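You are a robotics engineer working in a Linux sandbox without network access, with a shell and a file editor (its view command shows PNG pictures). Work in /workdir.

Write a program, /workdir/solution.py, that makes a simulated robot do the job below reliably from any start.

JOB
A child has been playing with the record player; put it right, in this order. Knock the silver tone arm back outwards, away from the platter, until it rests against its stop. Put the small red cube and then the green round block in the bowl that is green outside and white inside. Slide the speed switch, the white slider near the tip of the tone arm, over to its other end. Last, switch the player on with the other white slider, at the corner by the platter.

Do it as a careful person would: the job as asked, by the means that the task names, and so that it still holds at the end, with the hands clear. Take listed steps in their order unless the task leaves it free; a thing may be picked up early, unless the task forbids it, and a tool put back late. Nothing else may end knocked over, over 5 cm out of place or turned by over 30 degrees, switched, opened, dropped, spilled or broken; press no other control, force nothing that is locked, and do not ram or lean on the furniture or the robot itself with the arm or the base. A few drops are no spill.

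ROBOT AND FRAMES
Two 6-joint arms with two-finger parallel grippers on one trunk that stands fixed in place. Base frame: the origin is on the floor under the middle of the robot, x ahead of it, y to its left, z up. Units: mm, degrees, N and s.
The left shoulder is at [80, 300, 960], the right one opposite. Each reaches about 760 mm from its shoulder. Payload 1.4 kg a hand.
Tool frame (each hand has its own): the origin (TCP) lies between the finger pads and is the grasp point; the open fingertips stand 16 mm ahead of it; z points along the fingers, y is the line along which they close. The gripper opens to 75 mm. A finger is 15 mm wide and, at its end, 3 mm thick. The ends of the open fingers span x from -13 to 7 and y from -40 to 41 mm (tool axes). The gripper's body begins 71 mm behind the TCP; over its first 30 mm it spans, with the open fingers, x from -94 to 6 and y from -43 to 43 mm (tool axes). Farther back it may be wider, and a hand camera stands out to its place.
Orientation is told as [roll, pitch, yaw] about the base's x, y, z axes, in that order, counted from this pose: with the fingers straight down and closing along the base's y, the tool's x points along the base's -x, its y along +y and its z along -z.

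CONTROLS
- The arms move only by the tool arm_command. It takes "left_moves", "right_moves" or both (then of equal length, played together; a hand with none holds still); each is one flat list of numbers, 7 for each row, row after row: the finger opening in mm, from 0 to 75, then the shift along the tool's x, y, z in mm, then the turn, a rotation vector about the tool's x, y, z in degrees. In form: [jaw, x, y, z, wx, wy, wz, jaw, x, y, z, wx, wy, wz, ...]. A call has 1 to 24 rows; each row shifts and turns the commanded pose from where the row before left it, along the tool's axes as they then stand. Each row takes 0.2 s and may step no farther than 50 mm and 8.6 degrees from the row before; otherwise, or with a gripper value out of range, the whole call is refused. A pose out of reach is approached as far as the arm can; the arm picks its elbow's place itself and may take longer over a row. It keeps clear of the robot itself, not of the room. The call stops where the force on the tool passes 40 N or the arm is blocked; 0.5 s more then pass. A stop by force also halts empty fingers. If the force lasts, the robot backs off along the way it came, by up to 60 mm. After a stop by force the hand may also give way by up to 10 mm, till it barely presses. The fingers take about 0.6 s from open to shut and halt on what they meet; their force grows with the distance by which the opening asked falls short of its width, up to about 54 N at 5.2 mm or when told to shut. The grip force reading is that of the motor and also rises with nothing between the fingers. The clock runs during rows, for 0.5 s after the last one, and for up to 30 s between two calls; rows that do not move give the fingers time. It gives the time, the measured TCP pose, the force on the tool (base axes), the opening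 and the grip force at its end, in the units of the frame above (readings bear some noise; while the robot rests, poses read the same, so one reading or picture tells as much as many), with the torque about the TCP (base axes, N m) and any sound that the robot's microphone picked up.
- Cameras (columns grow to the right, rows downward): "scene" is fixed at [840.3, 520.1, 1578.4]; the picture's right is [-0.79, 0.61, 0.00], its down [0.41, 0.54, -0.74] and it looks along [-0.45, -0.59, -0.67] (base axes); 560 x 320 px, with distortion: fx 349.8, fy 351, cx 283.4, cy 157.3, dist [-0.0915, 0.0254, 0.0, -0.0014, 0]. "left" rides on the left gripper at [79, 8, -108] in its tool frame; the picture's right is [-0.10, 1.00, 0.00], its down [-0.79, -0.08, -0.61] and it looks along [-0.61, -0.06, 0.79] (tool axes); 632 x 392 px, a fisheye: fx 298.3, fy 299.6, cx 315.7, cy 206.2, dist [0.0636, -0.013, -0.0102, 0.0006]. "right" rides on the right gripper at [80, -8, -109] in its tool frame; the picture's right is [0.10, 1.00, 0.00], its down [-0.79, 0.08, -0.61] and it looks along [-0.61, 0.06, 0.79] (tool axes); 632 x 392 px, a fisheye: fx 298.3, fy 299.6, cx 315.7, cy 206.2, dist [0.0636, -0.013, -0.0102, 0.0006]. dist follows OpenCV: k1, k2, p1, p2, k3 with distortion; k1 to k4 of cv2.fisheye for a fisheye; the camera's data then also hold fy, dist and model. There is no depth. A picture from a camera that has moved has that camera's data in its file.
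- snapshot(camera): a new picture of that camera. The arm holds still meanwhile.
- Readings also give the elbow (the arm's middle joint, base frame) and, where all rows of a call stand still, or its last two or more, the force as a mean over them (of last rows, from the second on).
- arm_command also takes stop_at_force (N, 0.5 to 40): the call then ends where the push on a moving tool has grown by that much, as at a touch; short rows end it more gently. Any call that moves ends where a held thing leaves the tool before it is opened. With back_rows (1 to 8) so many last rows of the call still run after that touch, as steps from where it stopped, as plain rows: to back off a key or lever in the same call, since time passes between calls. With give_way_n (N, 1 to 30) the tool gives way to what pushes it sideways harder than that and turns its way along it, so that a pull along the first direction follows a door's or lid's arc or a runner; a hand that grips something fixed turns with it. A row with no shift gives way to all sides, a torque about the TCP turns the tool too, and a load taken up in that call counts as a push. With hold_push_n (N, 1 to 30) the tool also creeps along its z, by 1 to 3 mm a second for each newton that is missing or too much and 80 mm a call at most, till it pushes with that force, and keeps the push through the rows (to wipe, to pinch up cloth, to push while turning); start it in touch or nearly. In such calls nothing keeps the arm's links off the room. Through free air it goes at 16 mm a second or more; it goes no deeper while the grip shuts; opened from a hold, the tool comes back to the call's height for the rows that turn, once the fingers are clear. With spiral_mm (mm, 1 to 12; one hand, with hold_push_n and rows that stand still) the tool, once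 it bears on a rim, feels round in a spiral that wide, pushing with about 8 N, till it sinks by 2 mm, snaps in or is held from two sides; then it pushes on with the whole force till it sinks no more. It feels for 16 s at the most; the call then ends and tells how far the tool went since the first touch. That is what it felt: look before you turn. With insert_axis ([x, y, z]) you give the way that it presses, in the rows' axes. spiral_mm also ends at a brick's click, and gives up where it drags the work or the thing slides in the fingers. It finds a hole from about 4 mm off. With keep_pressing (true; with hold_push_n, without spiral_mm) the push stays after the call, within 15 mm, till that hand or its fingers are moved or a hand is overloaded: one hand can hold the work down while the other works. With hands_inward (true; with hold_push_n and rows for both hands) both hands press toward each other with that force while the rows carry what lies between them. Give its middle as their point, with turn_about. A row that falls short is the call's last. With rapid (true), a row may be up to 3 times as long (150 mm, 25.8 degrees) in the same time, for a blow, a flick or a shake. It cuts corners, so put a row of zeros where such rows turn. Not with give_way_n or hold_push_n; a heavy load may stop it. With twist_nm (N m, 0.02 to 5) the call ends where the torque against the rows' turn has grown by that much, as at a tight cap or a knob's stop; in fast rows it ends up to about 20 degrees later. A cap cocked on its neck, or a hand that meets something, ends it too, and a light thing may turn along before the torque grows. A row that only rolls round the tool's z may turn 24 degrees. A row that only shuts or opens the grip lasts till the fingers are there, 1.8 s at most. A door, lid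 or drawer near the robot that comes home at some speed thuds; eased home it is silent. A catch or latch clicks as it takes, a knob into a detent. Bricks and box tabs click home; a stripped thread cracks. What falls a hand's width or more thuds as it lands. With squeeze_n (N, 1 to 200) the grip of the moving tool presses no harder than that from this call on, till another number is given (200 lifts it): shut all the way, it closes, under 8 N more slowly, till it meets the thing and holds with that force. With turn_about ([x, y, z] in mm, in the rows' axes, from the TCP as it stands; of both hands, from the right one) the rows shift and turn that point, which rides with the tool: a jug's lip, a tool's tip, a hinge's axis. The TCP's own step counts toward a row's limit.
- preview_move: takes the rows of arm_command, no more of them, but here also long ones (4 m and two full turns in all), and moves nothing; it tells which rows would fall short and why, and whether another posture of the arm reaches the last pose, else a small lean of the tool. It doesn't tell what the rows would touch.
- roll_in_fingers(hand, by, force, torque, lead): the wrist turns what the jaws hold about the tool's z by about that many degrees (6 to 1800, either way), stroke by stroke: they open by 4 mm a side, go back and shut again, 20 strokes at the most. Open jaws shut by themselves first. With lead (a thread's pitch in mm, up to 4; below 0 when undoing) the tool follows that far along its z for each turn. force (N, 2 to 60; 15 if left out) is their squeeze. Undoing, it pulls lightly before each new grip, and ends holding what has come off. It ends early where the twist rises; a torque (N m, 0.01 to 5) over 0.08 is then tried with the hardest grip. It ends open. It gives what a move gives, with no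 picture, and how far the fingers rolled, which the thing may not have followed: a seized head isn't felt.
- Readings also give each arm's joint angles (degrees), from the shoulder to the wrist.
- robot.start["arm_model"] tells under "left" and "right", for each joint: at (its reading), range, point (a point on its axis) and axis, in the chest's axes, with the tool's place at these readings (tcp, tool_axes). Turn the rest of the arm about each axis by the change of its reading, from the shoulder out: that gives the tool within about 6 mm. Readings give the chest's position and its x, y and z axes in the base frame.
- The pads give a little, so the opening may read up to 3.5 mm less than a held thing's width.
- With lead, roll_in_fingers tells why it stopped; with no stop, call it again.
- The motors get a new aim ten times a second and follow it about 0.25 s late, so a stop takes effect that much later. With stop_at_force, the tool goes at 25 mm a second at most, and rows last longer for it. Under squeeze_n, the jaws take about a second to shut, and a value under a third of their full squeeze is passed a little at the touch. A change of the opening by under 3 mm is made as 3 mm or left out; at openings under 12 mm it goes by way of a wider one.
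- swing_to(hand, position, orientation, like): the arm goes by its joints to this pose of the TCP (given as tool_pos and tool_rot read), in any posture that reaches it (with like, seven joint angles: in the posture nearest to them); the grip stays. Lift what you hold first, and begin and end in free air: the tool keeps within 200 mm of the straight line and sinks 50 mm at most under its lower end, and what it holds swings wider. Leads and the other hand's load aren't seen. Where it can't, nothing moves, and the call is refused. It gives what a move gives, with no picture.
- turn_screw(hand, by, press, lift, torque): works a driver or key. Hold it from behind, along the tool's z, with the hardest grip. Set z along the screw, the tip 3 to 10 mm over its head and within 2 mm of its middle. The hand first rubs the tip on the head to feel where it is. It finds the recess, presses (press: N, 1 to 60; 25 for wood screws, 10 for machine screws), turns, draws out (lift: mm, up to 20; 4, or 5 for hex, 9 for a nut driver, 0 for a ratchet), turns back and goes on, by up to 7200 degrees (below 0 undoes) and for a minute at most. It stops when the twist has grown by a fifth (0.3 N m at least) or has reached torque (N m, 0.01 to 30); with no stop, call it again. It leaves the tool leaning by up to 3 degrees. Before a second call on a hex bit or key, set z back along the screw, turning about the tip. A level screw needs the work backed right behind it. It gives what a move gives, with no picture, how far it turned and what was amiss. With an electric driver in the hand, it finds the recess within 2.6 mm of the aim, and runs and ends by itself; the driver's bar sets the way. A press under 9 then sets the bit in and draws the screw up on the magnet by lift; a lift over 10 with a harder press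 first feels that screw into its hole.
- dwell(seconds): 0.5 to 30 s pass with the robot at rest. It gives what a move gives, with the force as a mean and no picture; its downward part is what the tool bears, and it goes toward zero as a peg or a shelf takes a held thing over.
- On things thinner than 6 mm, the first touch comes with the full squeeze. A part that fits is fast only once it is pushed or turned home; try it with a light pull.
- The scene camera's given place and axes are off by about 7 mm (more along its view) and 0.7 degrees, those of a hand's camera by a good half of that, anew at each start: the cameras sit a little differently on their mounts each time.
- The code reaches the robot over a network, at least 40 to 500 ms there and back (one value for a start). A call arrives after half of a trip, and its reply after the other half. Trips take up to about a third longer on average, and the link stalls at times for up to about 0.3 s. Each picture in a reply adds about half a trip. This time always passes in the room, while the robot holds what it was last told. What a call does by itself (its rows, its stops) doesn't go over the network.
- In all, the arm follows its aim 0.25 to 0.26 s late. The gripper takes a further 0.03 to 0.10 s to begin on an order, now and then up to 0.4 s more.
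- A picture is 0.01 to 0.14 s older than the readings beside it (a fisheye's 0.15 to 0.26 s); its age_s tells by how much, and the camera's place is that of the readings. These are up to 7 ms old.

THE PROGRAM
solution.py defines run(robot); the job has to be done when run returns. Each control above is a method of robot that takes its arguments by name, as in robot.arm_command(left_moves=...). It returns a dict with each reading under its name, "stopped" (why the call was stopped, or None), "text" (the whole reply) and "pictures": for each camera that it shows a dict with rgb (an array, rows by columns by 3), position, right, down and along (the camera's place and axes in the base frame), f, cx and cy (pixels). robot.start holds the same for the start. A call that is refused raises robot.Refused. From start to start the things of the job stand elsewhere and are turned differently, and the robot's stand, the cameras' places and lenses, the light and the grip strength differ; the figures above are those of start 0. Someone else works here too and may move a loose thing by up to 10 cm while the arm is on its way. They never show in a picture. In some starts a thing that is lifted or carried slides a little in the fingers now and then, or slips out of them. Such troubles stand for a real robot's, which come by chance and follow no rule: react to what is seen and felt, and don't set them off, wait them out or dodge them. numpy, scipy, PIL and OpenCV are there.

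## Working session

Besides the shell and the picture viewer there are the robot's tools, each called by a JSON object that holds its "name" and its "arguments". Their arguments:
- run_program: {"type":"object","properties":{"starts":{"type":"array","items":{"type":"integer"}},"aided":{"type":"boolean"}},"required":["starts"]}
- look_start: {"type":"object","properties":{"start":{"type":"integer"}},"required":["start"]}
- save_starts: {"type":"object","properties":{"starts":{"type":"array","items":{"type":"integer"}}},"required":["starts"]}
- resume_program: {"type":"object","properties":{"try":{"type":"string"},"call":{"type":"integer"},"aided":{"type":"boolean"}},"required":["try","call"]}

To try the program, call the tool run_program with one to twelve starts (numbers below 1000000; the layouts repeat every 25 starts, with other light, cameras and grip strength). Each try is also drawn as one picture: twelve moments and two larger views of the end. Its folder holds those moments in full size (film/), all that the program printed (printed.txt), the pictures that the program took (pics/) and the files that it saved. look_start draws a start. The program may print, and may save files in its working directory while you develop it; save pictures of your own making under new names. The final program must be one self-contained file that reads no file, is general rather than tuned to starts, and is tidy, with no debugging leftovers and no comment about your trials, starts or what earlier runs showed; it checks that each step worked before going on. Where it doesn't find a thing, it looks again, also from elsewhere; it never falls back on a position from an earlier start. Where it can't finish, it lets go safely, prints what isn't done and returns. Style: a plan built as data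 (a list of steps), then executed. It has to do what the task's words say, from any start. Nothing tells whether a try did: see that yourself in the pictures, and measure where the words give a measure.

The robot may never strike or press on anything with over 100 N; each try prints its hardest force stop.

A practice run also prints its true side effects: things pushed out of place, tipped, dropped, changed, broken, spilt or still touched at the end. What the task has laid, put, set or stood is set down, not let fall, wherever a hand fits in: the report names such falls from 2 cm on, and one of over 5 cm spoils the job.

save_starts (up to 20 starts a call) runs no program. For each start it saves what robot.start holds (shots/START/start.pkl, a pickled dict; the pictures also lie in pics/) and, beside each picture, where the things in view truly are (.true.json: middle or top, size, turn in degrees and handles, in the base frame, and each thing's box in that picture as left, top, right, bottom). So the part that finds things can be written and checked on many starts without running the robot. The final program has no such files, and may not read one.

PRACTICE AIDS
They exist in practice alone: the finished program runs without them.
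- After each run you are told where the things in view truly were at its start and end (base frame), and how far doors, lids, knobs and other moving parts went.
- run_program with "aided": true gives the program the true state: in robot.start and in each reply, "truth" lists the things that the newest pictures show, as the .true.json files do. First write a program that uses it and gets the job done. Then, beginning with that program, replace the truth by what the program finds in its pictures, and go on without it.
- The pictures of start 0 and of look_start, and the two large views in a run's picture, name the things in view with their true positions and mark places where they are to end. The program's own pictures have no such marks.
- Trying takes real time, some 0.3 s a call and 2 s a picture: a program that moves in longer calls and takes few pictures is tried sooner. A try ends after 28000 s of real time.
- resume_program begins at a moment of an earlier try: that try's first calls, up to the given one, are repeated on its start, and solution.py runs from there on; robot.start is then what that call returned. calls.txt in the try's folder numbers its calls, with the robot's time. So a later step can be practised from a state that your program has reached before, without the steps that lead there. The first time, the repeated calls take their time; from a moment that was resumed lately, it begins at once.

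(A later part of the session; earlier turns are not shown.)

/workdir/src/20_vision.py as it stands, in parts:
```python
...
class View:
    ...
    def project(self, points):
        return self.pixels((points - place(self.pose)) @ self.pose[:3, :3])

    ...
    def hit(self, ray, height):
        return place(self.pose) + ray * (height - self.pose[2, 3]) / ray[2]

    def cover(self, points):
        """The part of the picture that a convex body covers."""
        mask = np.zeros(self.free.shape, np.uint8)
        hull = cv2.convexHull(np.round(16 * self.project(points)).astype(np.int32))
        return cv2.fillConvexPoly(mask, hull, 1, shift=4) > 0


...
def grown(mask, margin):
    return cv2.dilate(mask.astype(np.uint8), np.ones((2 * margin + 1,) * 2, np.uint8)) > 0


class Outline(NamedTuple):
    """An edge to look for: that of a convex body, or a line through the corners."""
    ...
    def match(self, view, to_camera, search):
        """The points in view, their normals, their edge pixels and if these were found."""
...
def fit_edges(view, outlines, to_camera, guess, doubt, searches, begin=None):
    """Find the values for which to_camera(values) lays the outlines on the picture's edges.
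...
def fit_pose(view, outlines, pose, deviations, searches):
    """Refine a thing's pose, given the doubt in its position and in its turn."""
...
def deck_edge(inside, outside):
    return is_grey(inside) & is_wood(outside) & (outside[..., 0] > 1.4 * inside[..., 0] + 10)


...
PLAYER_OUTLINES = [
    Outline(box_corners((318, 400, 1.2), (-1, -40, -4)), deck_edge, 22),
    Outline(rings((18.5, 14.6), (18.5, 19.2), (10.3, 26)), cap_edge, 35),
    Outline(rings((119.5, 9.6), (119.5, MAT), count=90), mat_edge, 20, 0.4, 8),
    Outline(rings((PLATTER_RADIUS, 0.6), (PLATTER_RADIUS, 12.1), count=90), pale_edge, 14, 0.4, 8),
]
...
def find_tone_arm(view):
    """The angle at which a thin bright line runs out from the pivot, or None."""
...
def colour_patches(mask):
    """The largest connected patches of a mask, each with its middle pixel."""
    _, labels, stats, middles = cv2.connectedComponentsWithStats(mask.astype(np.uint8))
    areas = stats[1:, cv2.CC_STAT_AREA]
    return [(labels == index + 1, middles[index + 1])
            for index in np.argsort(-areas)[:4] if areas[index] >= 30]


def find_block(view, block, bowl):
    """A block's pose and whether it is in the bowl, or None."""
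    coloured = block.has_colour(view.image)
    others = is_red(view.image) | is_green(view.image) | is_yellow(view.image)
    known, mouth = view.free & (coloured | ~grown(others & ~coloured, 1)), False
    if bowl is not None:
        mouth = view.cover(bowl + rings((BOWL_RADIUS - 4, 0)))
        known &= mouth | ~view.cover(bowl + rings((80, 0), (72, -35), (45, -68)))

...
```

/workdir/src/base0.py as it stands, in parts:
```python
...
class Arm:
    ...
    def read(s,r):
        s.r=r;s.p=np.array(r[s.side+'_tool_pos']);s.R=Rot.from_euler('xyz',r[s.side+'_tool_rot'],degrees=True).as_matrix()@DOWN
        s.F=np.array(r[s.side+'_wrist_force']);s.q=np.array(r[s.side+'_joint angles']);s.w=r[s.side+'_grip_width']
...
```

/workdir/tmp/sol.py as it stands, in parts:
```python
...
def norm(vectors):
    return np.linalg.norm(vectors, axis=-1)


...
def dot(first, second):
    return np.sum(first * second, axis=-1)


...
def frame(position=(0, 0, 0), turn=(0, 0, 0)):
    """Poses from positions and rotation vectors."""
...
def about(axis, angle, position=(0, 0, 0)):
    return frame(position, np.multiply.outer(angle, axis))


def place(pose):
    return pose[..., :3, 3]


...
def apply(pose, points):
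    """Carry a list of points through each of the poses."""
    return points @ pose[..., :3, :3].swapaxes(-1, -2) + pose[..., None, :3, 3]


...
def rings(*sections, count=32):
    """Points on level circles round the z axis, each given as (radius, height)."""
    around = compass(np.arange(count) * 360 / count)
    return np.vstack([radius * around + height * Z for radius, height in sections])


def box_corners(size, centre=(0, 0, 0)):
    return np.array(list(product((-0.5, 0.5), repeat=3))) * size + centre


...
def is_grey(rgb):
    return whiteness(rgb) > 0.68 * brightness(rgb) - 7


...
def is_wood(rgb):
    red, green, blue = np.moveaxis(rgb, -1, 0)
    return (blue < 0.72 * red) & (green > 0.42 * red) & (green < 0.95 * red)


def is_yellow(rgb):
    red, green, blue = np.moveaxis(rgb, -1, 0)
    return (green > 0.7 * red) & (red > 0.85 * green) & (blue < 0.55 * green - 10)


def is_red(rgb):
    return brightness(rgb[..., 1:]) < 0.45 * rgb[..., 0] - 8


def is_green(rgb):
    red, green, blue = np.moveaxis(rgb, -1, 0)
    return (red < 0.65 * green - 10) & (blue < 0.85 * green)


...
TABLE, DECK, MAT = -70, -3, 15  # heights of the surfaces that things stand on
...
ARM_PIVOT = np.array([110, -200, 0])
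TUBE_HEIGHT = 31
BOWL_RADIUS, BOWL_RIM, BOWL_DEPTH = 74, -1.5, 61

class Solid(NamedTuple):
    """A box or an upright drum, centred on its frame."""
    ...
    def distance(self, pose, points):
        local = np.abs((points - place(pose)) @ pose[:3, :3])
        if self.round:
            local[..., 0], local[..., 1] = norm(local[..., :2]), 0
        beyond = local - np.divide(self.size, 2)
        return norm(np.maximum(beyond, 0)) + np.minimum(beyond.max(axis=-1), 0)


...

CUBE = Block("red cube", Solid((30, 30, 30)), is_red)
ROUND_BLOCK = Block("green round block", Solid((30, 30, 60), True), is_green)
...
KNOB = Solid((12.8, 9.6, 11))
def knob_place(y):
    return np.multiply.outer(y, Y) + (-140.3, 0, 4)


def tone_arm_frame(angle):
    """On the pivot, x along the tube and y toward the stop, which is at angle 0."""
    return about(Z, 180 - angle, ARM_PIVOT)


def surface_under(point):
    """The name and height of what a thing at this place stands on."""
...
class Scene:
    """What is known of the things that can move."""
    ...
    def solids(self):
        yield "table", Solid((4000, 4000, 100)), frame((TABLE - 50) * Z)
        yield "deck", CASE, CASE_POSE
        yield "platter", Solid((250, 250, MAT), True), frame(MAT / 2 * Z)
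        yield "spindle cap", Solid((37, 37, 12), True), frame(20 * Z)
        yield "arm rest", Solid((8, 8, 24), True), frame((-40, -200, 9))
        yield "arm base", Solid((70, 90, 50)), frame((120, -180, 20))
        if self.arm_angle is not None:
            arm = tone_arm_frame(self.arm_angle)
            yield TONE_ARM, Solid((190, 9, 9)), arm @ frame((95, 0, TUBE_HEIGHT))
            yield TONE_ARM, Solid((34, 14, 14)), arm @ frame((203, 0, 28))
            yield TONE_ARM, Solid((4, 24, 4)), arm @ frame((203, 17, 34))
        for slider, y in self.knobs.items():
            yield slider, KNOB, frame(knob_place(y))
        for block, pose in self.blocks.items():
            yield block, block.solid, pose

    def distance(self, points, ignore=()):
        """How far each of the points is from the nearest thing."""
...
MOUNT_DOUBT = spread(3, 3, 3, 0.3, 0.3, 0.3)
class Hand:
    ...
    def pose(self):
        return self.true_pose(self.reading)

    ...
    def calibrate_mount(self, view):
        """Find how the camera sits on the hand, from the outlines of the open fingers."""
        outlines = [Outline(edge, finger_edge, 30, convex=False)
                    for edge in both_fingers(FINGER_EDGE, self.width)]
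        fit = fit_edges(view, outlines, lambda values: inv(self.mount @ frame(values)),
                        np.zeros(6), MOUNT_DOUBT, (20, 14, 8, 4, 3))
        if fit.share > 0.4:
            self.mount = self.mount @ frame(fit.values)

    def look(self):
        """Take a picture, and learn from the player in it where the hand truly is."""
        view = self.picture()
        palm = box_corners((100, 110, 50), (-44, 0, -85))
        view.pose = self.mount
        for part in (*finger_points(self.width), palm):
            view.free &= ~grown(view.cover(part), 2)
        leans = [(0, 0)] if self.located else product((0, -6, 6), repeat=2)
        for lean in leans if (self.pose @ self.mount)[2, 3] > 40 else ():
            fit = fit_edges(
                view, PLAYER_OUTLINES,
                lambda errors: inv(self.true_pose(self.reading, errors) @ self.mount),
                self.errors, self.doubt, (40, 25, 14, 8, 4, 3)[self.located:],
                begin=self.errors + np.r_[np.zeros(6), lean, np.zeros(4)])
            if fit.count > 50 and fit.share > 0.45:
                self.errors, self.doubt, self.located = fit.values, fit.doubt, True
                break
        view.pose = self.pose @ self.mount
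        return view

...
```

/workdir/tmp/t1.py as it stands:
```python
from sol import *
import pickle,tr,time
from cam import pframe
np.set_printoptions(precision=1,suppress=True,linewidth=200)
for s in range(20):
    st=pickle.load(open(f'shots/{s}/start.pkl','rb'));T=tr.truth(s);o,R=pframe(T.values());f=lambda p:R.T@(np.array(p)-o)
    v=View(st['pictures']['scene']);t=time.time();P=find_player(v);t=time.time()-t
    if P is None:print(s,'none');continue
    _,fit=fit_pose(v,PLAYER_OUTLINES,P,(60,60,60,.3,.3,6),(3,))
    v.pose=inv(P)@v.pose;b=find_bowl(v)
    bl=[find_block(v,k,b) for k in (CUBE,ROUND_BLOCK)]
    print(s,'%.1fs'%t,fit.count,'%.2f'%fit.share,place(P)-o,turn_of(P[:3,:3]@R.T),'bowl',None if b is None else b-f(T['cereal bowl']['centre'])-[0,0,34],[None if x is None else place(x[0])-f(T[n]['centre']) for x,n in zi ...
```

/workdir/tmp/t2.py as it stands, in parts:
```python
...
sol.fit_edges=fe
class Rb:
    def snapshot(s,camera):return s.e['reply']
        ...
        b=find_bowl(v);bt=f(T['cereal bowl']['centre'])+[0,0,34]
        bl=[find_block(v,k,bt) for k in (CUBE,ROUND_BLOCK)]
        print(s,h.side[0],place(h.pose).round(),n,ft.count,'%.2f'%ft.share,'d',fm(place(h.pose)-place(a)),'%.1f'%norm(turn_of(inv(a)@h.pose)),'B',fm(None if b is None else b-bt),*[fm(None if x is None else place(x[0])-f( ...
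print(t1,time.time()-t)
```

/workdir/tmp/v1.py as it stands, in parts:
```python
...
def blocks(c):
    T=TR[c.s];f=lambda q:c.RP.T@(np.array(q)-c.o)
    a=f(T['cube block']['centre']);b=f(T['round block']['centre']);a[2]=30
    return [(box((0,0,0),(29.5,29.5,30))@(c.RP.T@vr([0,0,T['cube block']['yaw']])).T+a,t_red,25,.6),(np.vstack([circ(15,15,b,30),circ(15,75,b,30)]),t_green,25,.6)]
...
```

```bash
cd /workdir && python3 - <<'E'
p='src/30_hand.py';s=open(p).read()
s=s.replace("""        fit = fit_edges(view, outlines, lambda values: inv(self.mount @ frame(values)),
                        np.zeros(6), MOUNT_DOUBT, (20, 14, 8, 4, 3))
        if fit.share > 0.4:
            self.mount = self.mount @ frame(fit.values)
""","""
        def to_camera(values):
            return frame(values[..., :3], values[..., 3:]) @ inv(self.mount)

        fit = fit_edges(view, outlines, to_camera, np.zeros(6), MOUNT_DOUBT, (20, 14, 8, 4, 3))
        if fit.share > 0.4:
            self.mount = inv(to_camera(fit.values))
""")
open(p,'w').write(s)
E
cat src/10_model.py src/20_vision.py src/30_hand.py > tmp/sol.py; wc -l src/*; python3 tmp/t2.py
```

```text
  347 src/10_model.py
  322 src/20_vision.py
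  181 src/30_hand.py
   59 src/base0.py
   40 src/e1.py
  949 total
mount [ 2.8 -0.7  2.5  0.1  0.1  0. ] 101 0.96
11 l [-281.  202.  188.] 1 194 0.67 d [-9.2 0.  7.2] 7.9 B [-2.4 1.  1.6] [ 40.8 -21.9 -17.8] [-0.7 -1. -0. ] 22.2 -147.0 140.5
11 l [-234.   95.  173.] 1 211 0.71 d [ 2.3 1.2 -0.6] 0.4 B [-4.8 4.4 3.3] [ 0.4 -1.5 -0.2] [ 0.3 -1.3 -0.1] - -146.7 140.3
11 l [-146.  139.   52.] 1 201 0.64 d [ 0.4 -2.7 -1.1] 0.4 B - - [ 7.9 -8.6 -14.9] 22.1 -145.8 140.2
11 l [-83.  24. 114.] 1 195 0.50 d [-0.2 3.7 -1.7] 0.5 B [-1.4 0.9 1.3] [ 1.6 -1.7 -0.2] [ 0.3 -1.4 0.4] 22.3 -146.6 -
11 l [-129.  -86.   98.] 1 161 0.48 d [ 0.8 -1. -1.7] 0.4 B [-2.5 2.3 1.4] [ 49.3 -6.9 -18.1] [ 2.3 -1.5 -0.4] 22.3 -145.8 -
mount [-1.8 -5.   2.   0.1 -0.1  0.2] 92 0.89
11 r [-219. -398.  179.] 1 157 0.59 d [-13.8 -1.3 -5.2] 4.4 B [-2.6 0.3 0.8] [180.1 143.6 -85. ] [-1.5 -1.7 -0.1] 19.8 -146.4 -
11 r [-230. -185.  170.] 1 173 0.65 d [ 2.5 -4.3 3.3] 0.5 B [-2.7 0.3 1.3] - [-0.2 -1.2 -0.2] - -146.5 -
11 r [-148. -155.   52.] 1 261 0.72 d [-5.  0.7 -2. ] 0.7 B [-1.6 0.7 0.3] - - 21.5 -146.2 140.9
11 r [-147. -116.   93.] 1 230 0.66 d [ 3.7 -2.4 0.5] 0.8 B - - - 21.4 -146.5 -
11 r [-136. -356.   94.] 1 158 0.56 d [1.4 3.7 0.8] 0.5 B [-2.7 -0.3 2.1] [ 1.8 -4.  0.1] [ 0.2 -0.4 -0.1] 20.3 -145.8 -
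mount [-0.   0.7 -4.6  0.  -0.2 -0.4] 94 0.85
18 l [-330.  167.  183.] 1 179 0.67 d [-14.7  8.7  4.3] 3.7 B [-2.6 1.3 2.2] [-0.4 -0.1 -0.1] [-0.5 0.2 0.2] 21.9 -147.3 140.6
18 l [-233.   99.  167.] 1 206 0.64 d [ 1.  2.1 -3.3] 0.3 B [-4.1 5.2 3.7] [-0.2 1.1 -0.1] [ 0.  0.2 -0.1] 21.9 -146.4 140.4
18 l [-147.  134.   49.] 1 175 0.53 d [-2. -9.2 -0.6] 1.0 B - [ 53. -39.9 -18.1] - - -147.3 140.3
18 l [-87.  20. 101.] 1 153 0.42 d [0. 0. 0.] 0.0 B [-11.4 -12.1  0.9] [ -9. -11.6 -0. ] [ -7. -10.3 -0. ] 17.0 - -
18 l [-132.  -80.   84.] 1 206 0.47 d [7.9 7.9 0.4] 1.3 B [-2.1 4.1 1.6] [ 3.4 -0.4 -0.2] [0.9 0.3 0.1] - -146.3 -
mount [ 0.   3.2 -0.8  0.1 -0.2 -0.2] 102 0.95
18 r [-291. -437.  184.] 1 130 0.54 d [-11.  8.7  6.3] 1.1 B [-0.8 1.5 -1. ] [-4.2 -2.6 0. ] [-3.3 -4.1 -0. ] 19.2 -146.7 -
18 r [-231. -175.  178.] 1 191 0.58 d [-1.1 -4.4 3. ] 0.5 B [ 0.8 0.3 -1.1] [ 0.1 -0.7 -0.1] [-0.2 -0.6 -0.1] 21.0 -146.5 141.1
18 r [-143. -152.   56.] 1 221 0.53 d [-1.9 0.3 -3.2] 0.3 B [-2.6 2.9 1. ] - - - -146.3 -
18 r [-155. -102.  116.] 1 203 0.54 d [-1.6 1.6 0.7] 0.3 B - [ 1.5 -0.2 0. ] [ 2.1 1.4 -0.5] 21.4 - -
18 r [-130. -370.   99.] 1 134 0.47 d [-0.4 1.3 0.7] 0.6 B [-1.6 0.6 0.2] [ 0. -0. -0.2] [-1. -1.6 -0.2] 19.7 -146.4 -
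mount [-0.4  4.6 -5.7 -0.3  0.1  0.2] 105 0.93
3 l [-229.   90.  178.] 1 223 0.61 d [-1.4 8.8 -7.9] 1.9 B [-4.8 6.2 4.6] [ 0.7 -0.9 -0.2] [0. 0.5 0. ] 21.8 -146.6 140.9
3 l [-234.   92.  173.] 1 175 0.55 d [1.6 0.3 0.8] 0.1 B [-5.  6.1 5.2] [ 0.8 0.4 -0. ] [ 0.4 0.6 -0. ] - -146.6 140.8
3 l [-144.  141.   56.] 1 155 0.44 d [0. 0. 0.] 0.0 B - [ 3.5 -2.2 -0.2] - - -145.8 142.4
3 l [-84.  25. 116.] 1 169 0.44 d [0. 0. 0.] 0.0 B [-0.1 -6.9 2.3] [ 5.3 -5.9 -0.7] [ 2.6 -1. -0.4] 20.3 -150.1 -
3 l [-134.  -87.  105.] 1 155 0.43 d [0. 0. 0.] 0.0 B [-5.  2.6 7.5] [ 6.8 -3.6 -0.4] [ 2.6 -0.3 -0.4] 20.7 -149.2 -
mount [ 0.9  5.   1.8 -0.1  0.  -0. ] 96 0.91
3 r [-290. -508.  178.] 1 110 0.56 d [ 2.4  8.9 -13.9] 3.3 B [-1.5 -0.7 1.9] [-1. -1.6 -0.1] [ 33.3 49.8 -17.8] 19.8 -146.6 -
3 r [-228. -186.  166.] 1 178 0.55 d [ 5.2 -9.4 -1.2] 0.8 B [ 1.5 0.1 -1.1] [-2.1 -1.2 -0. ] [ 1.6 0.5 -0. ] 20.6 -146.4 141.2
3 r [-141. -163.   47.] 1 166 0.43 d [0. 0. 0.] 0.0 B [-3.6 2.4 3.4] - - - - -
3 r [-150. -113.   85.] 1 170 0.43 d [0. 0. 0.] 0.0 B - [19.4 2.6 0.1] [ 21.4 20.2 -14.7] - - -
3 r [-133. -385.   89.] 1 122 0.45 d [0. 0. 0.] 0.0 B [-0.9 -3.9 1.4] [-2.3 -7.3 -0.1] [ 0.2 -8. -0. ] 18.2 -150.0 -
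mount [ 1.1 -2.4  1.2 -0.1 -0.  -0.2] 100 0.94
5 l [-155.  268.  171.] 1 114 0.62 d [-0.4 -0.5 0.5] 2.5 B - [ 1.1 -0.3 -0.3] [ 1.1 -0.8 0.1] - - -
5 l [-233.   90.  166.] 1 207 0.64 d [3.1 3. 2.1] 0.7 B [-3.9 3.9 3. ] [ 0.1 0.1 -0.2] [ 0.6 -0.6 0. ] 21.9 -146.0 140.3
5 l [-139.  134.   53.] 1 208 0.60 d [-0.5 -3.2 -1.3] 0.3 B - - [199.5 -32.1 -85.1] - -146.0 140.5
5 l [-85.  23. 112.] 1 182 0.48 d [0.3 3.8 1.2] 0.9 B [-1.5 3.  2.1] [ 1.5 -0.2 -0. ] [ 0.2 -0.4 0.4] 22.2 -146.5 -
5 l [-133.  -89.  106.] 1 152 0.46 d [ 1.7 -0.7 0.1] 0.5 B [-1.8 1.3 1.1] [ 2.5 0.3 -0.2] [ 0.8 -0.3 0. ] 21.9 -145.6 -
mount [-0.4 -0.2 -2.5 -0.  -0.   0.1] 70 0.64
5 r [-590. -613.  177.] 9 5 0.62 d [0. 0. 0.] 0.0 B - - - - - -
0.237715482711792 0.4320864677429199
```

```bash
cd /workdir && cat > tmp/dr.py <<'E'
from sol import *
def draw(v,scene=None,k=1.5,label=''):
    im=(255*(v.image[...,::-1]/255)**.7).astype(np.uint8);im[~v.free]=im[~v.free]//2+np.uint8([60,0,0])
    im=cv2.resize(im,None,fx=k,fy=k,interpolation=cv2.INTER_CUBIC)
    def dots(px,col):
        for x in px: cv2.circle(im,tuple(np.clip((x+.5)*k,-99,9999).astype(int).tolist()),1,col,-1)
    T=inv(v.pose)
    if v.pose[2,3]>30:
      for o in PLAYER_OUTLINES:
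        p,n,e,w=o.match(v,T,3);px=v.project(p);m=np.abs(dot(px-e,n))
        dots(px[w==0],(0,0,255));dots(px[(w>0)&(m<1)],(0,255,0));dots(px[(w>0)&(m>=1)],(0,255,255))
    if scene:
        for b,P in scene.blocks.items(): dots(v.project(apply(P,b.solid.corners)),(255,255,255))
        if scene.bowl is not None:dots(v.project(scene.bowl+rings((74,0))),(255,0,255))
        if scene.arm_angle is not None:dots(v.project(apply(tone_arm_frame(scene.arm_angle),np.linspace((0,0,31),(220,0,31),12))),(255,255,0))
        for y in scene.knobs.values():dots(v.project(knob_place(y)+KNOB.corners),(255,0,255))
    im=np.ascontiguousarray(im[::-1,::-1] if v.fisheye else im)
    cv2.putText(im,label,(5,20),0,.6,(0,255,255),2)
    return im
def tile(ims,cols,out):
    ims=[cv2.resize(i,ims[0].shape[1::-1]) for i in ims]
    while len(ims)%cols:ims.append(0*ims[0])
    cv2.imwrite(out,np.vstack([np.hstack(ims[i:i+cols]) for i in range(0,len(ims),cols)]))
E
sed -i 's/fit.count > 50 and fit.share > 0.45/fit.count > 50 and fit.share > 0.33/' src/30_hand.py; cat src/10_model.py src/20_vision.py src/30_hand.py > tmp/sol.py
python3 - <<'E'
s=open('tmp/t2.py').read()
s=s.replace("class Rb:","import dr;IM=[];VV=[]\nclass Rb:").replace("        print(s,h.side[0]","        VV.append((s,v));IM.append(dr.draw(v,Scene(find_tone_arm(v),b,{k:x[0] for k,x in zip((CUBE,ROUND_BLOCK),bl) if x}),label=str(len(IM))))\n        print(len(IM)-1,s,h.side[0]")
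s+="import sys;dr.tile([IM[int(i)] for i in sys.argv[1:]],2,'tmp/m0.png');pickle.dump(VV,open('tmp/vv.pkl','wb'))\n"
open('tmp/t2.py','w').write(s)
E
python3 tmp/t2.py 0 5 13 20 27 32 | cut -c1-150 | sed -n '15,36p'
```

```text
11 18 l [-233.   99.  167.] 1 206 0.64 d [ 1.  2.1 -3.3] 0.3 B [-4.1 5.2 3.7] [-0.2 1.1 -0.1] [ 0.  0.2 -0.1] 21.9 -146.4 140.4
12 18 l [-147.  134.   49.] 1 175 0.53 d [-2. -9.2 -0.6] 1.0 B - [ 53. -39.9 -18.1] - - -147.3 140.3
13 18 l [-83.  29. 103.] 1 153 0.42 d [4.1 8.6 1.3] 1.4 B [-1.9 5.7 1.7] [ 3.1 -1.5 -0.4] [ 0.3 -0.2 0.1] 22.1 -146.0 -
14 18 l [-132.  -79.   84.] 1 210 0.48 d [ 2.  0.3 -0.9] 0.2 B [-2.3 4.3 1.8] [ 3.5 -0.3 -0.2] [0.8 0.4 0.1] - -146.1 -
mount [ 0.   3.2 -0.8  0.1 -0.2 -0.2] 102 0.95
15 18 r [-291. -437.  184.] 1 130 0.54 d [-11.  8.7  6.3] 1.1 B [-0.8 1.5 -1. ] [-4.2 -2.6 0. ] [-3.3 -4.1 -0. ] 19.2 -146.7 -
16 18 r [-231. -175.  178.] 1 191 0.58 d [-1.1 -4.4 3. ] 0.5 B [ 0.8 0.3 -1.1] [ 0.1 -0.7 -0.1] [-0.2 -0.6 -0.1] 21.0 -146.5 141.1
17 18 r [-143. -152.   56.] 1 221 0.53 d [-1.9 0.3 -3.2] 0.3 B [-2.6 2.9 1. ] - - - -146.3 -
18 18 r [-155. -102.  116.] 1 203 0.54 d [-1.6 1.6 0.7] 0.3 B - [ 1.5 -0.2 0. ] [ 2.1 1.4 -0.5] 21.4 - -
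19 18 r [-130. -370.   99.] 1 134 0.47 d [-0.4 1.3 0.7] 0.6 B [-1.6 0.6 0.2] [ 0. -0. -0.2] [-1. -1.6 -0.2] 19.7 -146.4 -
mount [-0.4  4.6 -5.7 -0.3  0.1  0.2] 105 0.93
20 3 l [-229.   90.  178.] 1 223 0.61 d [-1.4 8.8 -7.9] 1.9 B [-4.8 6.2 4.6] [ 0.7 -0.9 -0.2] [0. 0.5 0. ] 21.8 -146.6 140.9
21 3 l [-234.   92.  173.] 1 175 0.55 d [1.6 0.3 0.8] 0.1 B [-5.  6.1 5.2] [ 0.8 0.4 -0. ] [ 0.4 0.6 -0. ] - -146.6 140.8
22 3 l [-143.  139.   55.] 1 155 0.44 d [ 0.4 -1.9 -0.8] 0.1 B - [ 1.3 -2.1 -0.1] - - -146.3 140.5
23 3 l [-85.  25. 115.] 1 169 0.44 d [-0.5 3.1 0.2] 0.8 B [ 1.5 -0.4 1.4] [ 3.1 -1.7 -0.7] [ 1.8 0.5 -1.2] 22.2 -146.9 -
24 3 l [-133.  -87.  102.] 1 160 0.44 d [ 1.4 -1.1 -1.4] 0.4 B [-2.5 4.4 2.9] [ 3.6 -0.9 -0.5] [ 1.2 0.4 -0.1] 22.1 -145.9 -
mount [ 0.9  5.   1.8 -0.1  0.  -0. ] 96 0.91
25 3 r [-290. -508.  178.] 1 110 0.56 d [ 2.4  8.9 -13.9] 3.3 B [-1.5 -0.7 1.9] [-1. -1.6 -0.1] [ 33.3 49.8 -17.8] 19.8 -146.6 -
26 3 r [-228. -186.  166.] 1 178 0.55 d [ 5.2 -9.4 -1.2] 0.8 B [ 1.5 0.1 -1.1] [-2.1 -1.2 -0. ] [ 1.6 0.5 -0. ] 20.6 -146.4 141.2
27 3 r [-142. -163.   44.] 1 166 0.43 d [-0.6 0.3 -2.4] 0.4 B [-6.4 5.3 2.4] - - - -146.5 -
28 3 r [-153. -112.   81.] 1 169 0.43 d [-3.1 1.7 -1.7] 0.3 B - [ 2.3 -0.2 0.2] [ 6.8  8.6 -14.8] - -147.0 -
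29 3 r [-133. -381.   88.] 1 131 0.48 d [0.3 3.6 2.9] 0.6 B [-0.2 0.8 0.2] [-1.4 -0.9 -0.2] [ 26.5 65.5 -17.8] 20.3 -146.4 -
```

View /workdir/tmp/m0.png

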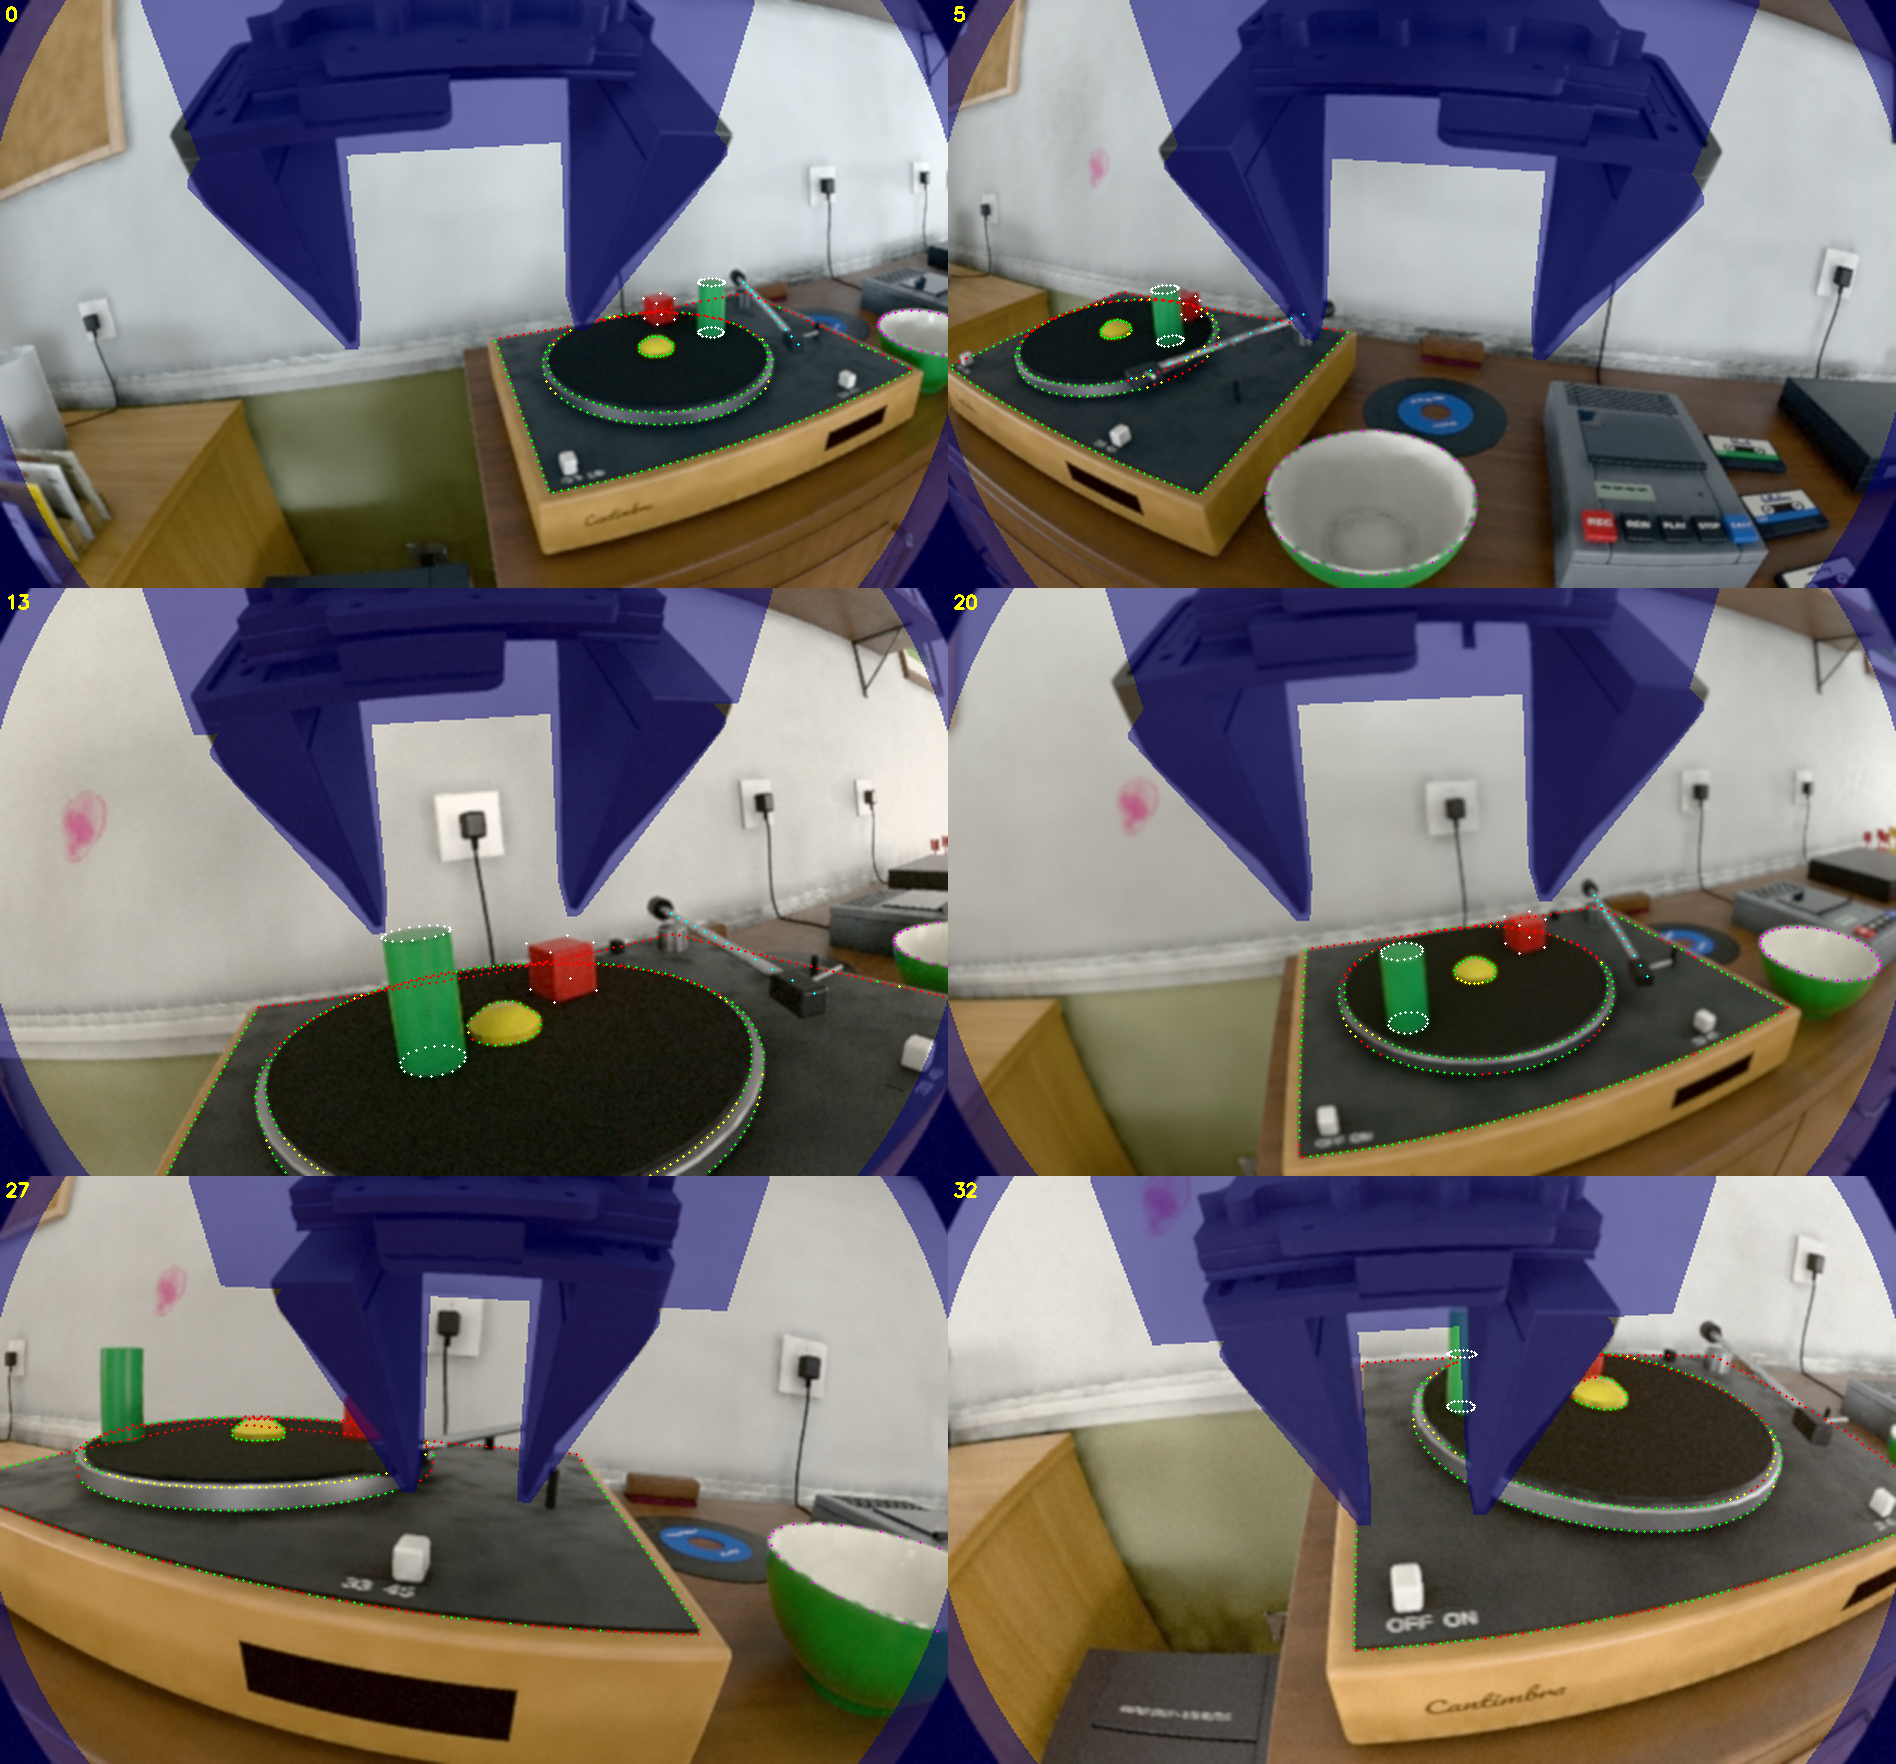

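```bash
cd /workdir && python3 - <<'E'
p='src/10_model.py';s=open(p).read()
s=s.replace("TUBE_HEIGHT = 31","TUBE_HEIGHT = 28.5").replace("= 74, -1.5, 61","= 74.6, -1.5, 61").replace("Solid((30, 30, 30))","Solid((29.2, 29.2, 30))")
s=s.replace("arm @ frame((203, 0, 28))","arm @ frame((203, 0, 26))").replace("(203, 17, 34)","(203, 17, 32)")
open(p,'w').write(s)
p='src/20_vision.py';s=open(p).read()
s=s.replace("""    return is_grey(inside) & is_wood(outside) & (outside[..., 0] > 1.4 * inside[..., 0] + 10)
""","""    duller = np.ptp(inside, axis=-1) < 0.3 * np.ptp(outside, axis=-1) + 6
    return duller & is_wood(outside) & (outside[..., 0] > 1.4 * inside[..., 0] + 10)
""")
s=s.replace("""    Outline(box_corners((318, 400, 1.2), (-1, -40, -4)), deck_edge, 22),
""","""    Outline(np.array([(158, 160, -3.8), (-160, 160, -4.3), (-160, -240, -4.3), (158, -240, -3.8)]),
            deck_edge, 22, convex=False),
""")
i=s.index("def find_block")
s=s[:i]+'''def find_block(view, block, scene):
    """A block's pose and whether it is in the bowl, or None.

    Each patch of its colour is tried as the block standing or lying on each surface.
    """
    bowl, coloured = scene.bowl, block.has_colour(view.image)
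    others = is_red(view.image) | is_green(view.image) | is_yellow(view.image)
    known, mouth = view.free & (coloured | ~grown(others & ~coloured, 1)), False
    if bowl is not None:
        mouth = view.cover(bowl + rings((BOWL_RADIUS - 4, 0)))
        known &= mouth | ~view.cover(bowl + rings((80, 0), (72, -35), (45, -68)))

    def overlap(patch, pose):
        shape = view.cover(apply(pose, block.solid.corners))
        return np.sum(shape & patch) / max(np.sum(shape & known | patch), 0.8 * shape.sum())

    def plausible(middle, floor, inside):
        if inside:
            return norm((middle - bowl)[:2]) < 55
        sight = np.linspace(place(view.pose), (*middle[:2], floor + 12), 80)
        return surface_under(middle)[1] == floor and Scene().distance(sight).min() > -3

    stances = [about(Z, np.arange(0, 90, 15))]
    if block.solid.round:
        stances = [frame()[None], about(Z, np.arange(0, 180, 20)) @ about(Y, 90)]
    outline = Outline(block.solid.corners, partial(block_edge, block), 20)
    found = []
    for (patch, pixel), turns in product(colour_patches(coloured & known), stances):
        ray = view.ray(pixel)
        half = apply(turns[0], block.solid.corners)[:, 2].max()
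        floors = [(MAT, False), (DECK, False), (TABLE, False)]
        if np.sum(patch & mouth) > 0.7 * patch.sum():
            floors[-1] = (bowl[2] - BOWL_DEPTH + 3, True)
        for floor, inside in floors if ray[2] < -0.18 else ():
            pose = max(frame(view.hit(ray, floor + half)) @ turns, key=partial(overlap, patch))
            if overlap(patch, pose) < 0.35:
                continue
            sway = (4, 15, 15) if inside else (0.7, 0.3, 0.3)
            pose, fit = fit_pose(view, [outline], pose, (20, 20, *sway, 20), (8, 5, 3, 2))
            score = overlap(patch, pose) + 0.5 * fit.share + 0.15 * pose[2, 2]
            if score > (0.85 if inside else 1.15) and plausible(place(pose), floor, inside):
                stayed = block in scene.blocks and norm(place(pose - scene.blocks[block])) < 12
                found.append((score + 0.2 * stayed, pose, inside))
    return max(found, key=lambda entry: entry[0])[1:] if found else None


'''
open(p,'w').write(s)
s=open('tmp/t2.py').read().replace("find_block(v,k,bt)","find_block(v,k,Scene(bowl=bt))");open('tmp/t2.py','w').write(s)
s=open('tmp/t1.py').read().replace("find_block(v,k,b)","find_block(v,k,Scene(bowl=b))");open('tmp/t1.py','w').write(s)
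E
cat src/10_model.py src/20_vision.py src/30_hand.py > tmp/sol.py; python3 tmp/t2.py 0 5 | grep -v mount; python3 tmp/t1.py | sed 's/array//g; s/  */ /g' | cut -d']' -f1,3-
```

```text
0 11 l [-280.  202.  187.] 1 192 0.75 d [-8.8 -1.2 4.8] 8.0 B [-2.5 1.3 1.1] [ 40.3 -21.2 -17.9] [-1. -0.4 -0. ] 21.4 -146.1 140.4
1 11 l [-234.   95.  173.] 1 205 0.76 d [ 2.1 1.3 -0.3] 0.4 B [-3.2 2.4 1.4] [-1.1 -0.7 -0. ] [-0.4 -0.5 -0.1] - -146.1 140.2
2 11 l [-146.  139.   52.] 1 201 0.69 d [ 0.2 -2.3 -1.2] 0.5 B - - [ 8.  -8.5 -14.9] 19.7 -145.5 140.2
3 11 l [-83.  24. 114.] 1 188 0.55 d [-0.9 3.2 -1.9] 0.5 B [-1.6 0.4 0.4] [ 0.7 -1.4 -0. ] [ 0.3 -1.4 0.2] 21.2 -145.7 -
4 11 l [-128.  -86.   97.] 1 160 0.56 d [ 1. -1.1 -1.9] 0.4 B [-0.8 -0.1 -0.5] [ 48.1 -6.7 -18.1] [ 1.2 -1.1 -0.1] 22.0 -145.3 -
5 11 r [-208. -402.  188.] 1 84 0.33 d [-3.8 -6.1 1.7] 6.0 B [ 6.1 -2.1 3.7] - [ 1.1 -1.2 -0.1] 23.2 - -
6 11 r [-229. -185.  172.] 1 157 0.65 d [-7.8 2.6 -4.9] 1.7 B [-1.7 -0.6 0.5] - [-0.8 -1.4 -0.1] - -146.1 -
7 11 r [-148. -155.   52.] 1 263 0.78 d [-4.7 0.9 -3.4] 0.3 B [-0.3 -0.2 -0.5] - - 22.9 -145.8 139.8
8 11 r [-147. -116.   93.] 1 223 0.73 d [ 4.5 -3.  0.2] 0.9 B - - - 22.7 -146.2 -
9 11 r [-136. -356.   94.] 1 158 0.59 d [-0.5 4.5 1. ] 0.5 B [-1.5 0.  1.2] [ 1.5 -4.3 0. ] [ 0.2 -0.4 -0.1] 22.7 -145.8 -
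10 18 l [-329.  167.  183.] 1 180 0.75 d [-13.7  8.1  4.3] 3.7 B [-1.5 0.9 1.3] [-1.  0.3 -0.1] [-0.2 0.3 0.1] 21.4 -146.5 140.4
11 18 l [-232.   98.  167.] 1 215 0.73 d [ 0.6 2. -3.1] 0.3 B [-2.4 3.1 1.8] [ 0.  0.2 -0.1] [-0.3 0.3 -0.1] 21.4 -145.7 140.2
12 18 l [-147.  134.   49.] 1 210 0.69 d [-2.1 -8.5 -0.7] 1.1 B - [ 0.9 -1.2 0. ] - - -147.0 140.3
13 18 l [-83.  29. 102.] 1 150 0.48 d [3.4 8.5 1.1] 1.4 B [-2.  4.9 1.9] [ 1.7 -1. -0. ] [ 0.2 -0.4 0. ] 20.6 -145.8 -
14 18 l [-132.  -79.   83.] 1 204 0.52 d [ 2.3 0.3 -1.3] 0.2 B [-0.3 1.9 0.2] [2.2 0. 0. ] [ 1.4 0.6 -0.2] - -145.2 -
15 18 r [-290. -436.  183.] 1 132 0.62 d [-10.3  9.7  5.8] 1.1 B [ 2.4 3. -2.9] [-3.5 -2.4 0. ] [-3.5 -4.7 -0. ] 21.8 -146.9 -
16 18 r [-231. -175.  177.] 1 195 0.67 d [-1.7 -5.1 3.5] 0.7 B [ 1. -0.3 -0.9] [-0.2 -0.9 -0. ] [-0.6 -1.3 -0.1] 22.4 -146.5 140.0
17 18 r [-142. -152.   55.] 1 228 0.60 d [-1.2 0.2 -3.5] 0.2 B [-0.7 2.  0.3] - - - -145.7 -
18 18 r [-155. -101.  116.] 1 209 0.64 d [-1.7 1.3 0.7] 0.4 B - [ 0.7 -0.4 0.1] [ 1.2 0.4 -0.1] 22.9 - -
19 18 r [-130. -370.   99.] 1 146 0.57 d [-0.7 1.1 1.3] 0.6 B [-0.2 1.2 -0.7] [-0.7 -0.6 -0. ] [-1.5 -2.3 -0.1] 23.1 -146.4 -
20 3 l [-228.   90.  178.] 1 230 0.71 d [ -1.2  7.5 -11.7] 1.9 B [-2.9 4.4 3.1] [-0.5 -0.2 -0.1] [ 0.  0.6 -0. ] 21.3 -145.7 140.7
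21 3 l [-233.   91.  172.] 1 188 0.66 d [1.4 0.2 1. ] 0.1 B [-3.3 4.2 3.4] [ 0.3 -0.2 -0. ] [0.2 0.6 0. ] - -145.9 140.7
22 3 l [-143.  139.   54.] 1 212 0.66 d [ 0.5 -1.6 -0.6] 0.2 B - [ 1.1 -1.7 -0.1] - - -145.8 140.5
23 3 l [-85.  25. 115.] 1 161 0.49 d [-1.  2.8 -0. ] 0.8 B [0.4 0.6 1.1] [ 0.6 -0.8 -0.4] [ 0.9 0. -0.6] 21.2 -145.8 -
24 3 l [-132.  -87.  102.] 1 171 0.55 d [ 1.6 -1.2 -1.5] 0.4 B [-0.6 1.7 0.9] [ 2.4 -0.7 -0.3] [ 1.3 -0.  0. ] 21.8 -145.2 -
25 3 r [-289. -507.  177.] 1 111 0.65 d [ 3.3  9.2 -18. ] 3.3 B [ 2.1 1.6 -0.3] [-1.8 -2.1 -0. ] [-0.8 -5.3 0.1] 22.7 -146.7 -
26 3 r [-228. -186.  166.] 1 198 0.69 d [ 4.2 -10.7 -0.4] 0.9 B [ 2.6 -0.6 -1.6] [-0.7 -0.6 -0. ] [ 1.5 -0.2 0. ] 22.2 -146.6 140.0
27 3 r [-141. -162.   44.] 1 218 0.62 d [ 0.2 0.2 -2.5] 0.2 B [-4.7 4.4 1.8] - - - -146.1 -
28 3 r [-153. -111.   81.] 1 203 0.59 d [-3.  1.6 -1.7] 0.4 B - [ 2.1 -0.4 0.1] - - -147.0 -
29 3 r [-133. -380.   88.] 1 147 0.59 d [0.4 3.7 3. ] 0.7 B [ 1.3 1.9 -1.1] [-0.6 -0.4 -0.1] [ 26.8 66. -17.9] 23.1 -146.3 -
30 5 l [-156.  267.  172.] 1 104 0.68 d [-1.7 -2.7 -1. ] 2.3 B - [ 0.8 -0.4 -0.1] [ 1.5 -1.4 0. ] - - -
31 5 l [-232.   89.  165.] 1 221 0.74 d [3.4 3.6 0.9] 0.5 B [-2.  1.5 0.8] [-0.4 0.3 -0. ] [ 0.6 -0.8 0. ] 21.5 -145.5 140.0
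32 5 l [-139.  134.   53.] 1 232 0.72 d [-0.6 -2.9 -1.4] 0.3 B - - - - -145.8 140.4
33 5 l [-85.  22. 111.] 1 166 0.51 d [-0.3 3.3 0.8] 0.9 B [-2.2 3.6 1.7] [ 0.2 -0.1 -0. ] [ 0.3 -0.7 0.2] 21.2 -145.5 -
34 5 l [-132.  -89.  105.] 1 147 0.53 d [ 1.8 -0.7 -0.1] 0.5 B [ 0. -1.2 -0.9] [ 0.2 0.2 -0.1] [ 0.9 -0.4 -0. ] 21.7 -145.0 -
35 5 r [-587. -613.  180.] 9 5 1.00 d [0. 0. 0.] 0.0 B - - - - - -
0.24706459045410156 0.4761841297149658
0 1.6s 173 0.79 [8.1 6.7 8.1] bowl [0.5 0.9 1.7] [([ 0.9, 1.1, -0. ]), ([ 1.2, 0.5, -0. ])] [ 21. -147.9 139.4]
1 1.7s 140 0.68 [ 8.5 -15.4 -4. ] bowl [0.2 0.5 0.8] [([-0.4, -1.1, 0. ]), ([-0.6, -0.2, -0. ])] [ 20.9 -147.3 139.7]
2 1.7s 148 0.71 [0.3 1.5 3. ] bowl [-0.5 0.5 0.9] [([-0.6, -1.6, -0. ]), ([-0.6, -0.4, -0. ])] [ 21. -147.3 139.7]
3 1.7s 191 0.92 [ 1.7 7. -11.3] bowl [-0.5 1.3 1.5] [([ 0.7, -0.5, 0. ]), ([-0., -0., 0.])] [ 20.9 -148. 140.2]
4 1.7s 96 0.66 [-16.4 4.7 -3.9] bowl [ 3.5 -2.5 1.7] [([0.8, 0.2, 0. ]), ([-0.2, 1.5, 0. ])] [ 22.6 -143.1 nan]
5 1.7s 164 0.76 [-1.8 4.2 2. ] bowl [0.1 0.8 1.3] [([ 0.4, -0.5, 0. ]), ([ 0.5, -0.7, 0. ])] [ 21. -146.3 140.2]
6 1.7s 148 0.64 [-3.3 -4.2 7. ] bowl [ 4.2 -3.6 1.2] [([ 0.5, 0.9, -0. ]), ([ 0.2, 3. , -0. ])] [ 20.4 -149.3 139.9]
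7 1.7s 121 0.76 [-0.1 2.9 -1.4] bowl [ 1.8 -1.3 1.8] [([ 0.3, 0.2, -0. ]), ([-0.3, 0.6, -0. ])] [ 22.6 -145.1 141. ]
8 1.7s 129 0.76 [-17.8 -1.1 19.5] bowl [ 0.3 0.8 -0.1] [([-0.2, 0. , 0. ]), ([ 0.6, 1.2, -0. ])] [ 22.7 -144.4 147. ]
9 1.7s 159 0.69 [ 4.3 3.3 10.2] bowl [2.2 1.9 0.9] [([ 0.5, 0.6, -0. ]), ([ 0.2, 0.7, -0. ])] [ 21.2 -146.9 139.8]
10 1.7s 155 0.73 [ -7.3 -15.5 2.5] bowl [-0.3 -0. 0.7] [([ 0.2, -0.4, 0. ]), ([-0.5, -0.8, 0. ])] [ 20.7 -148.5 136.6]
11 1.6s 158 0.72 [-8.7 -4.5 4.3] bowl [0.6 1.9 1. ] [([-0.1, -0.5, 0. ]), ([-0. , -0.7, -0. ])] [ 21.2 -147.6 139.2]
12 1.7s 153 0.73 [-2.1 2.3 4.5] bowl [-0.1 0.5 1. ] [([ 0.3, -1. , -0. ]), ([ 0.9, -1.6, -0. ])] [ 20.8 -147.3 139.6]
13 1.7s 129 0.81 [-17.8 11.3 -7.3] bowl [ 3.3 -1.4 0.9] [([0.8, 1.2, 0. ]), ([0.1, 2.3, 0. ])] [ 22.3 -143.9 nan]
14 1.7s 128 0.70 [ 10.6 -26.2 4.5] bowl [ 0.3 -2.4 1.3] [([ 0. , 0.1, -0. ]), ([-0.4, -0.2, -0. ])] [ 20. -148.6 140. ]
15 1.7s 171 0.76 [-3.8 5.1 13.3] bowl [1.1 0.2 0. ] [([-0.3, 1.7, -1. ]), ([ 0. , 0.7, -1. ])] [ 21. -147.6 139.8]
16 1.7s 125 0.71 [-3.8 0.4 -3.6] bowl [-0.7 -1.1 0.9] [([-0.5, 0.8, -0. ]), ([-1.2, 0.4, -0. ])] [ 22.3 -145.7 141.5]
17 1.7s 126 0.68 [ 7. -3.8 17.6] bowl [ 0.1 -1.7 0.9] [([-0.8, 0.2, -0. ]), ([0.4, 0.1, 0. ])] [ 19.6 -148.4 140.2]
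18 1.7s 135 0.76 [-10.2 7.9 8.2] bowl [ 1. -1.9 2. ] [([ 0.7, -0.3, 0. ]), ([ 0.3, -0.4, -0. ])] [ 22. -145.2 nan]
19 1.7s 120 0.72 [-10.7 -7.4 12.5] bowl [ 0.5 -1.9 2.4] [([ 0.5, 0.3, -0. ]), ([ 0.6, -1.3, -0. ])] [ 22.3 -145.5 nan]
```

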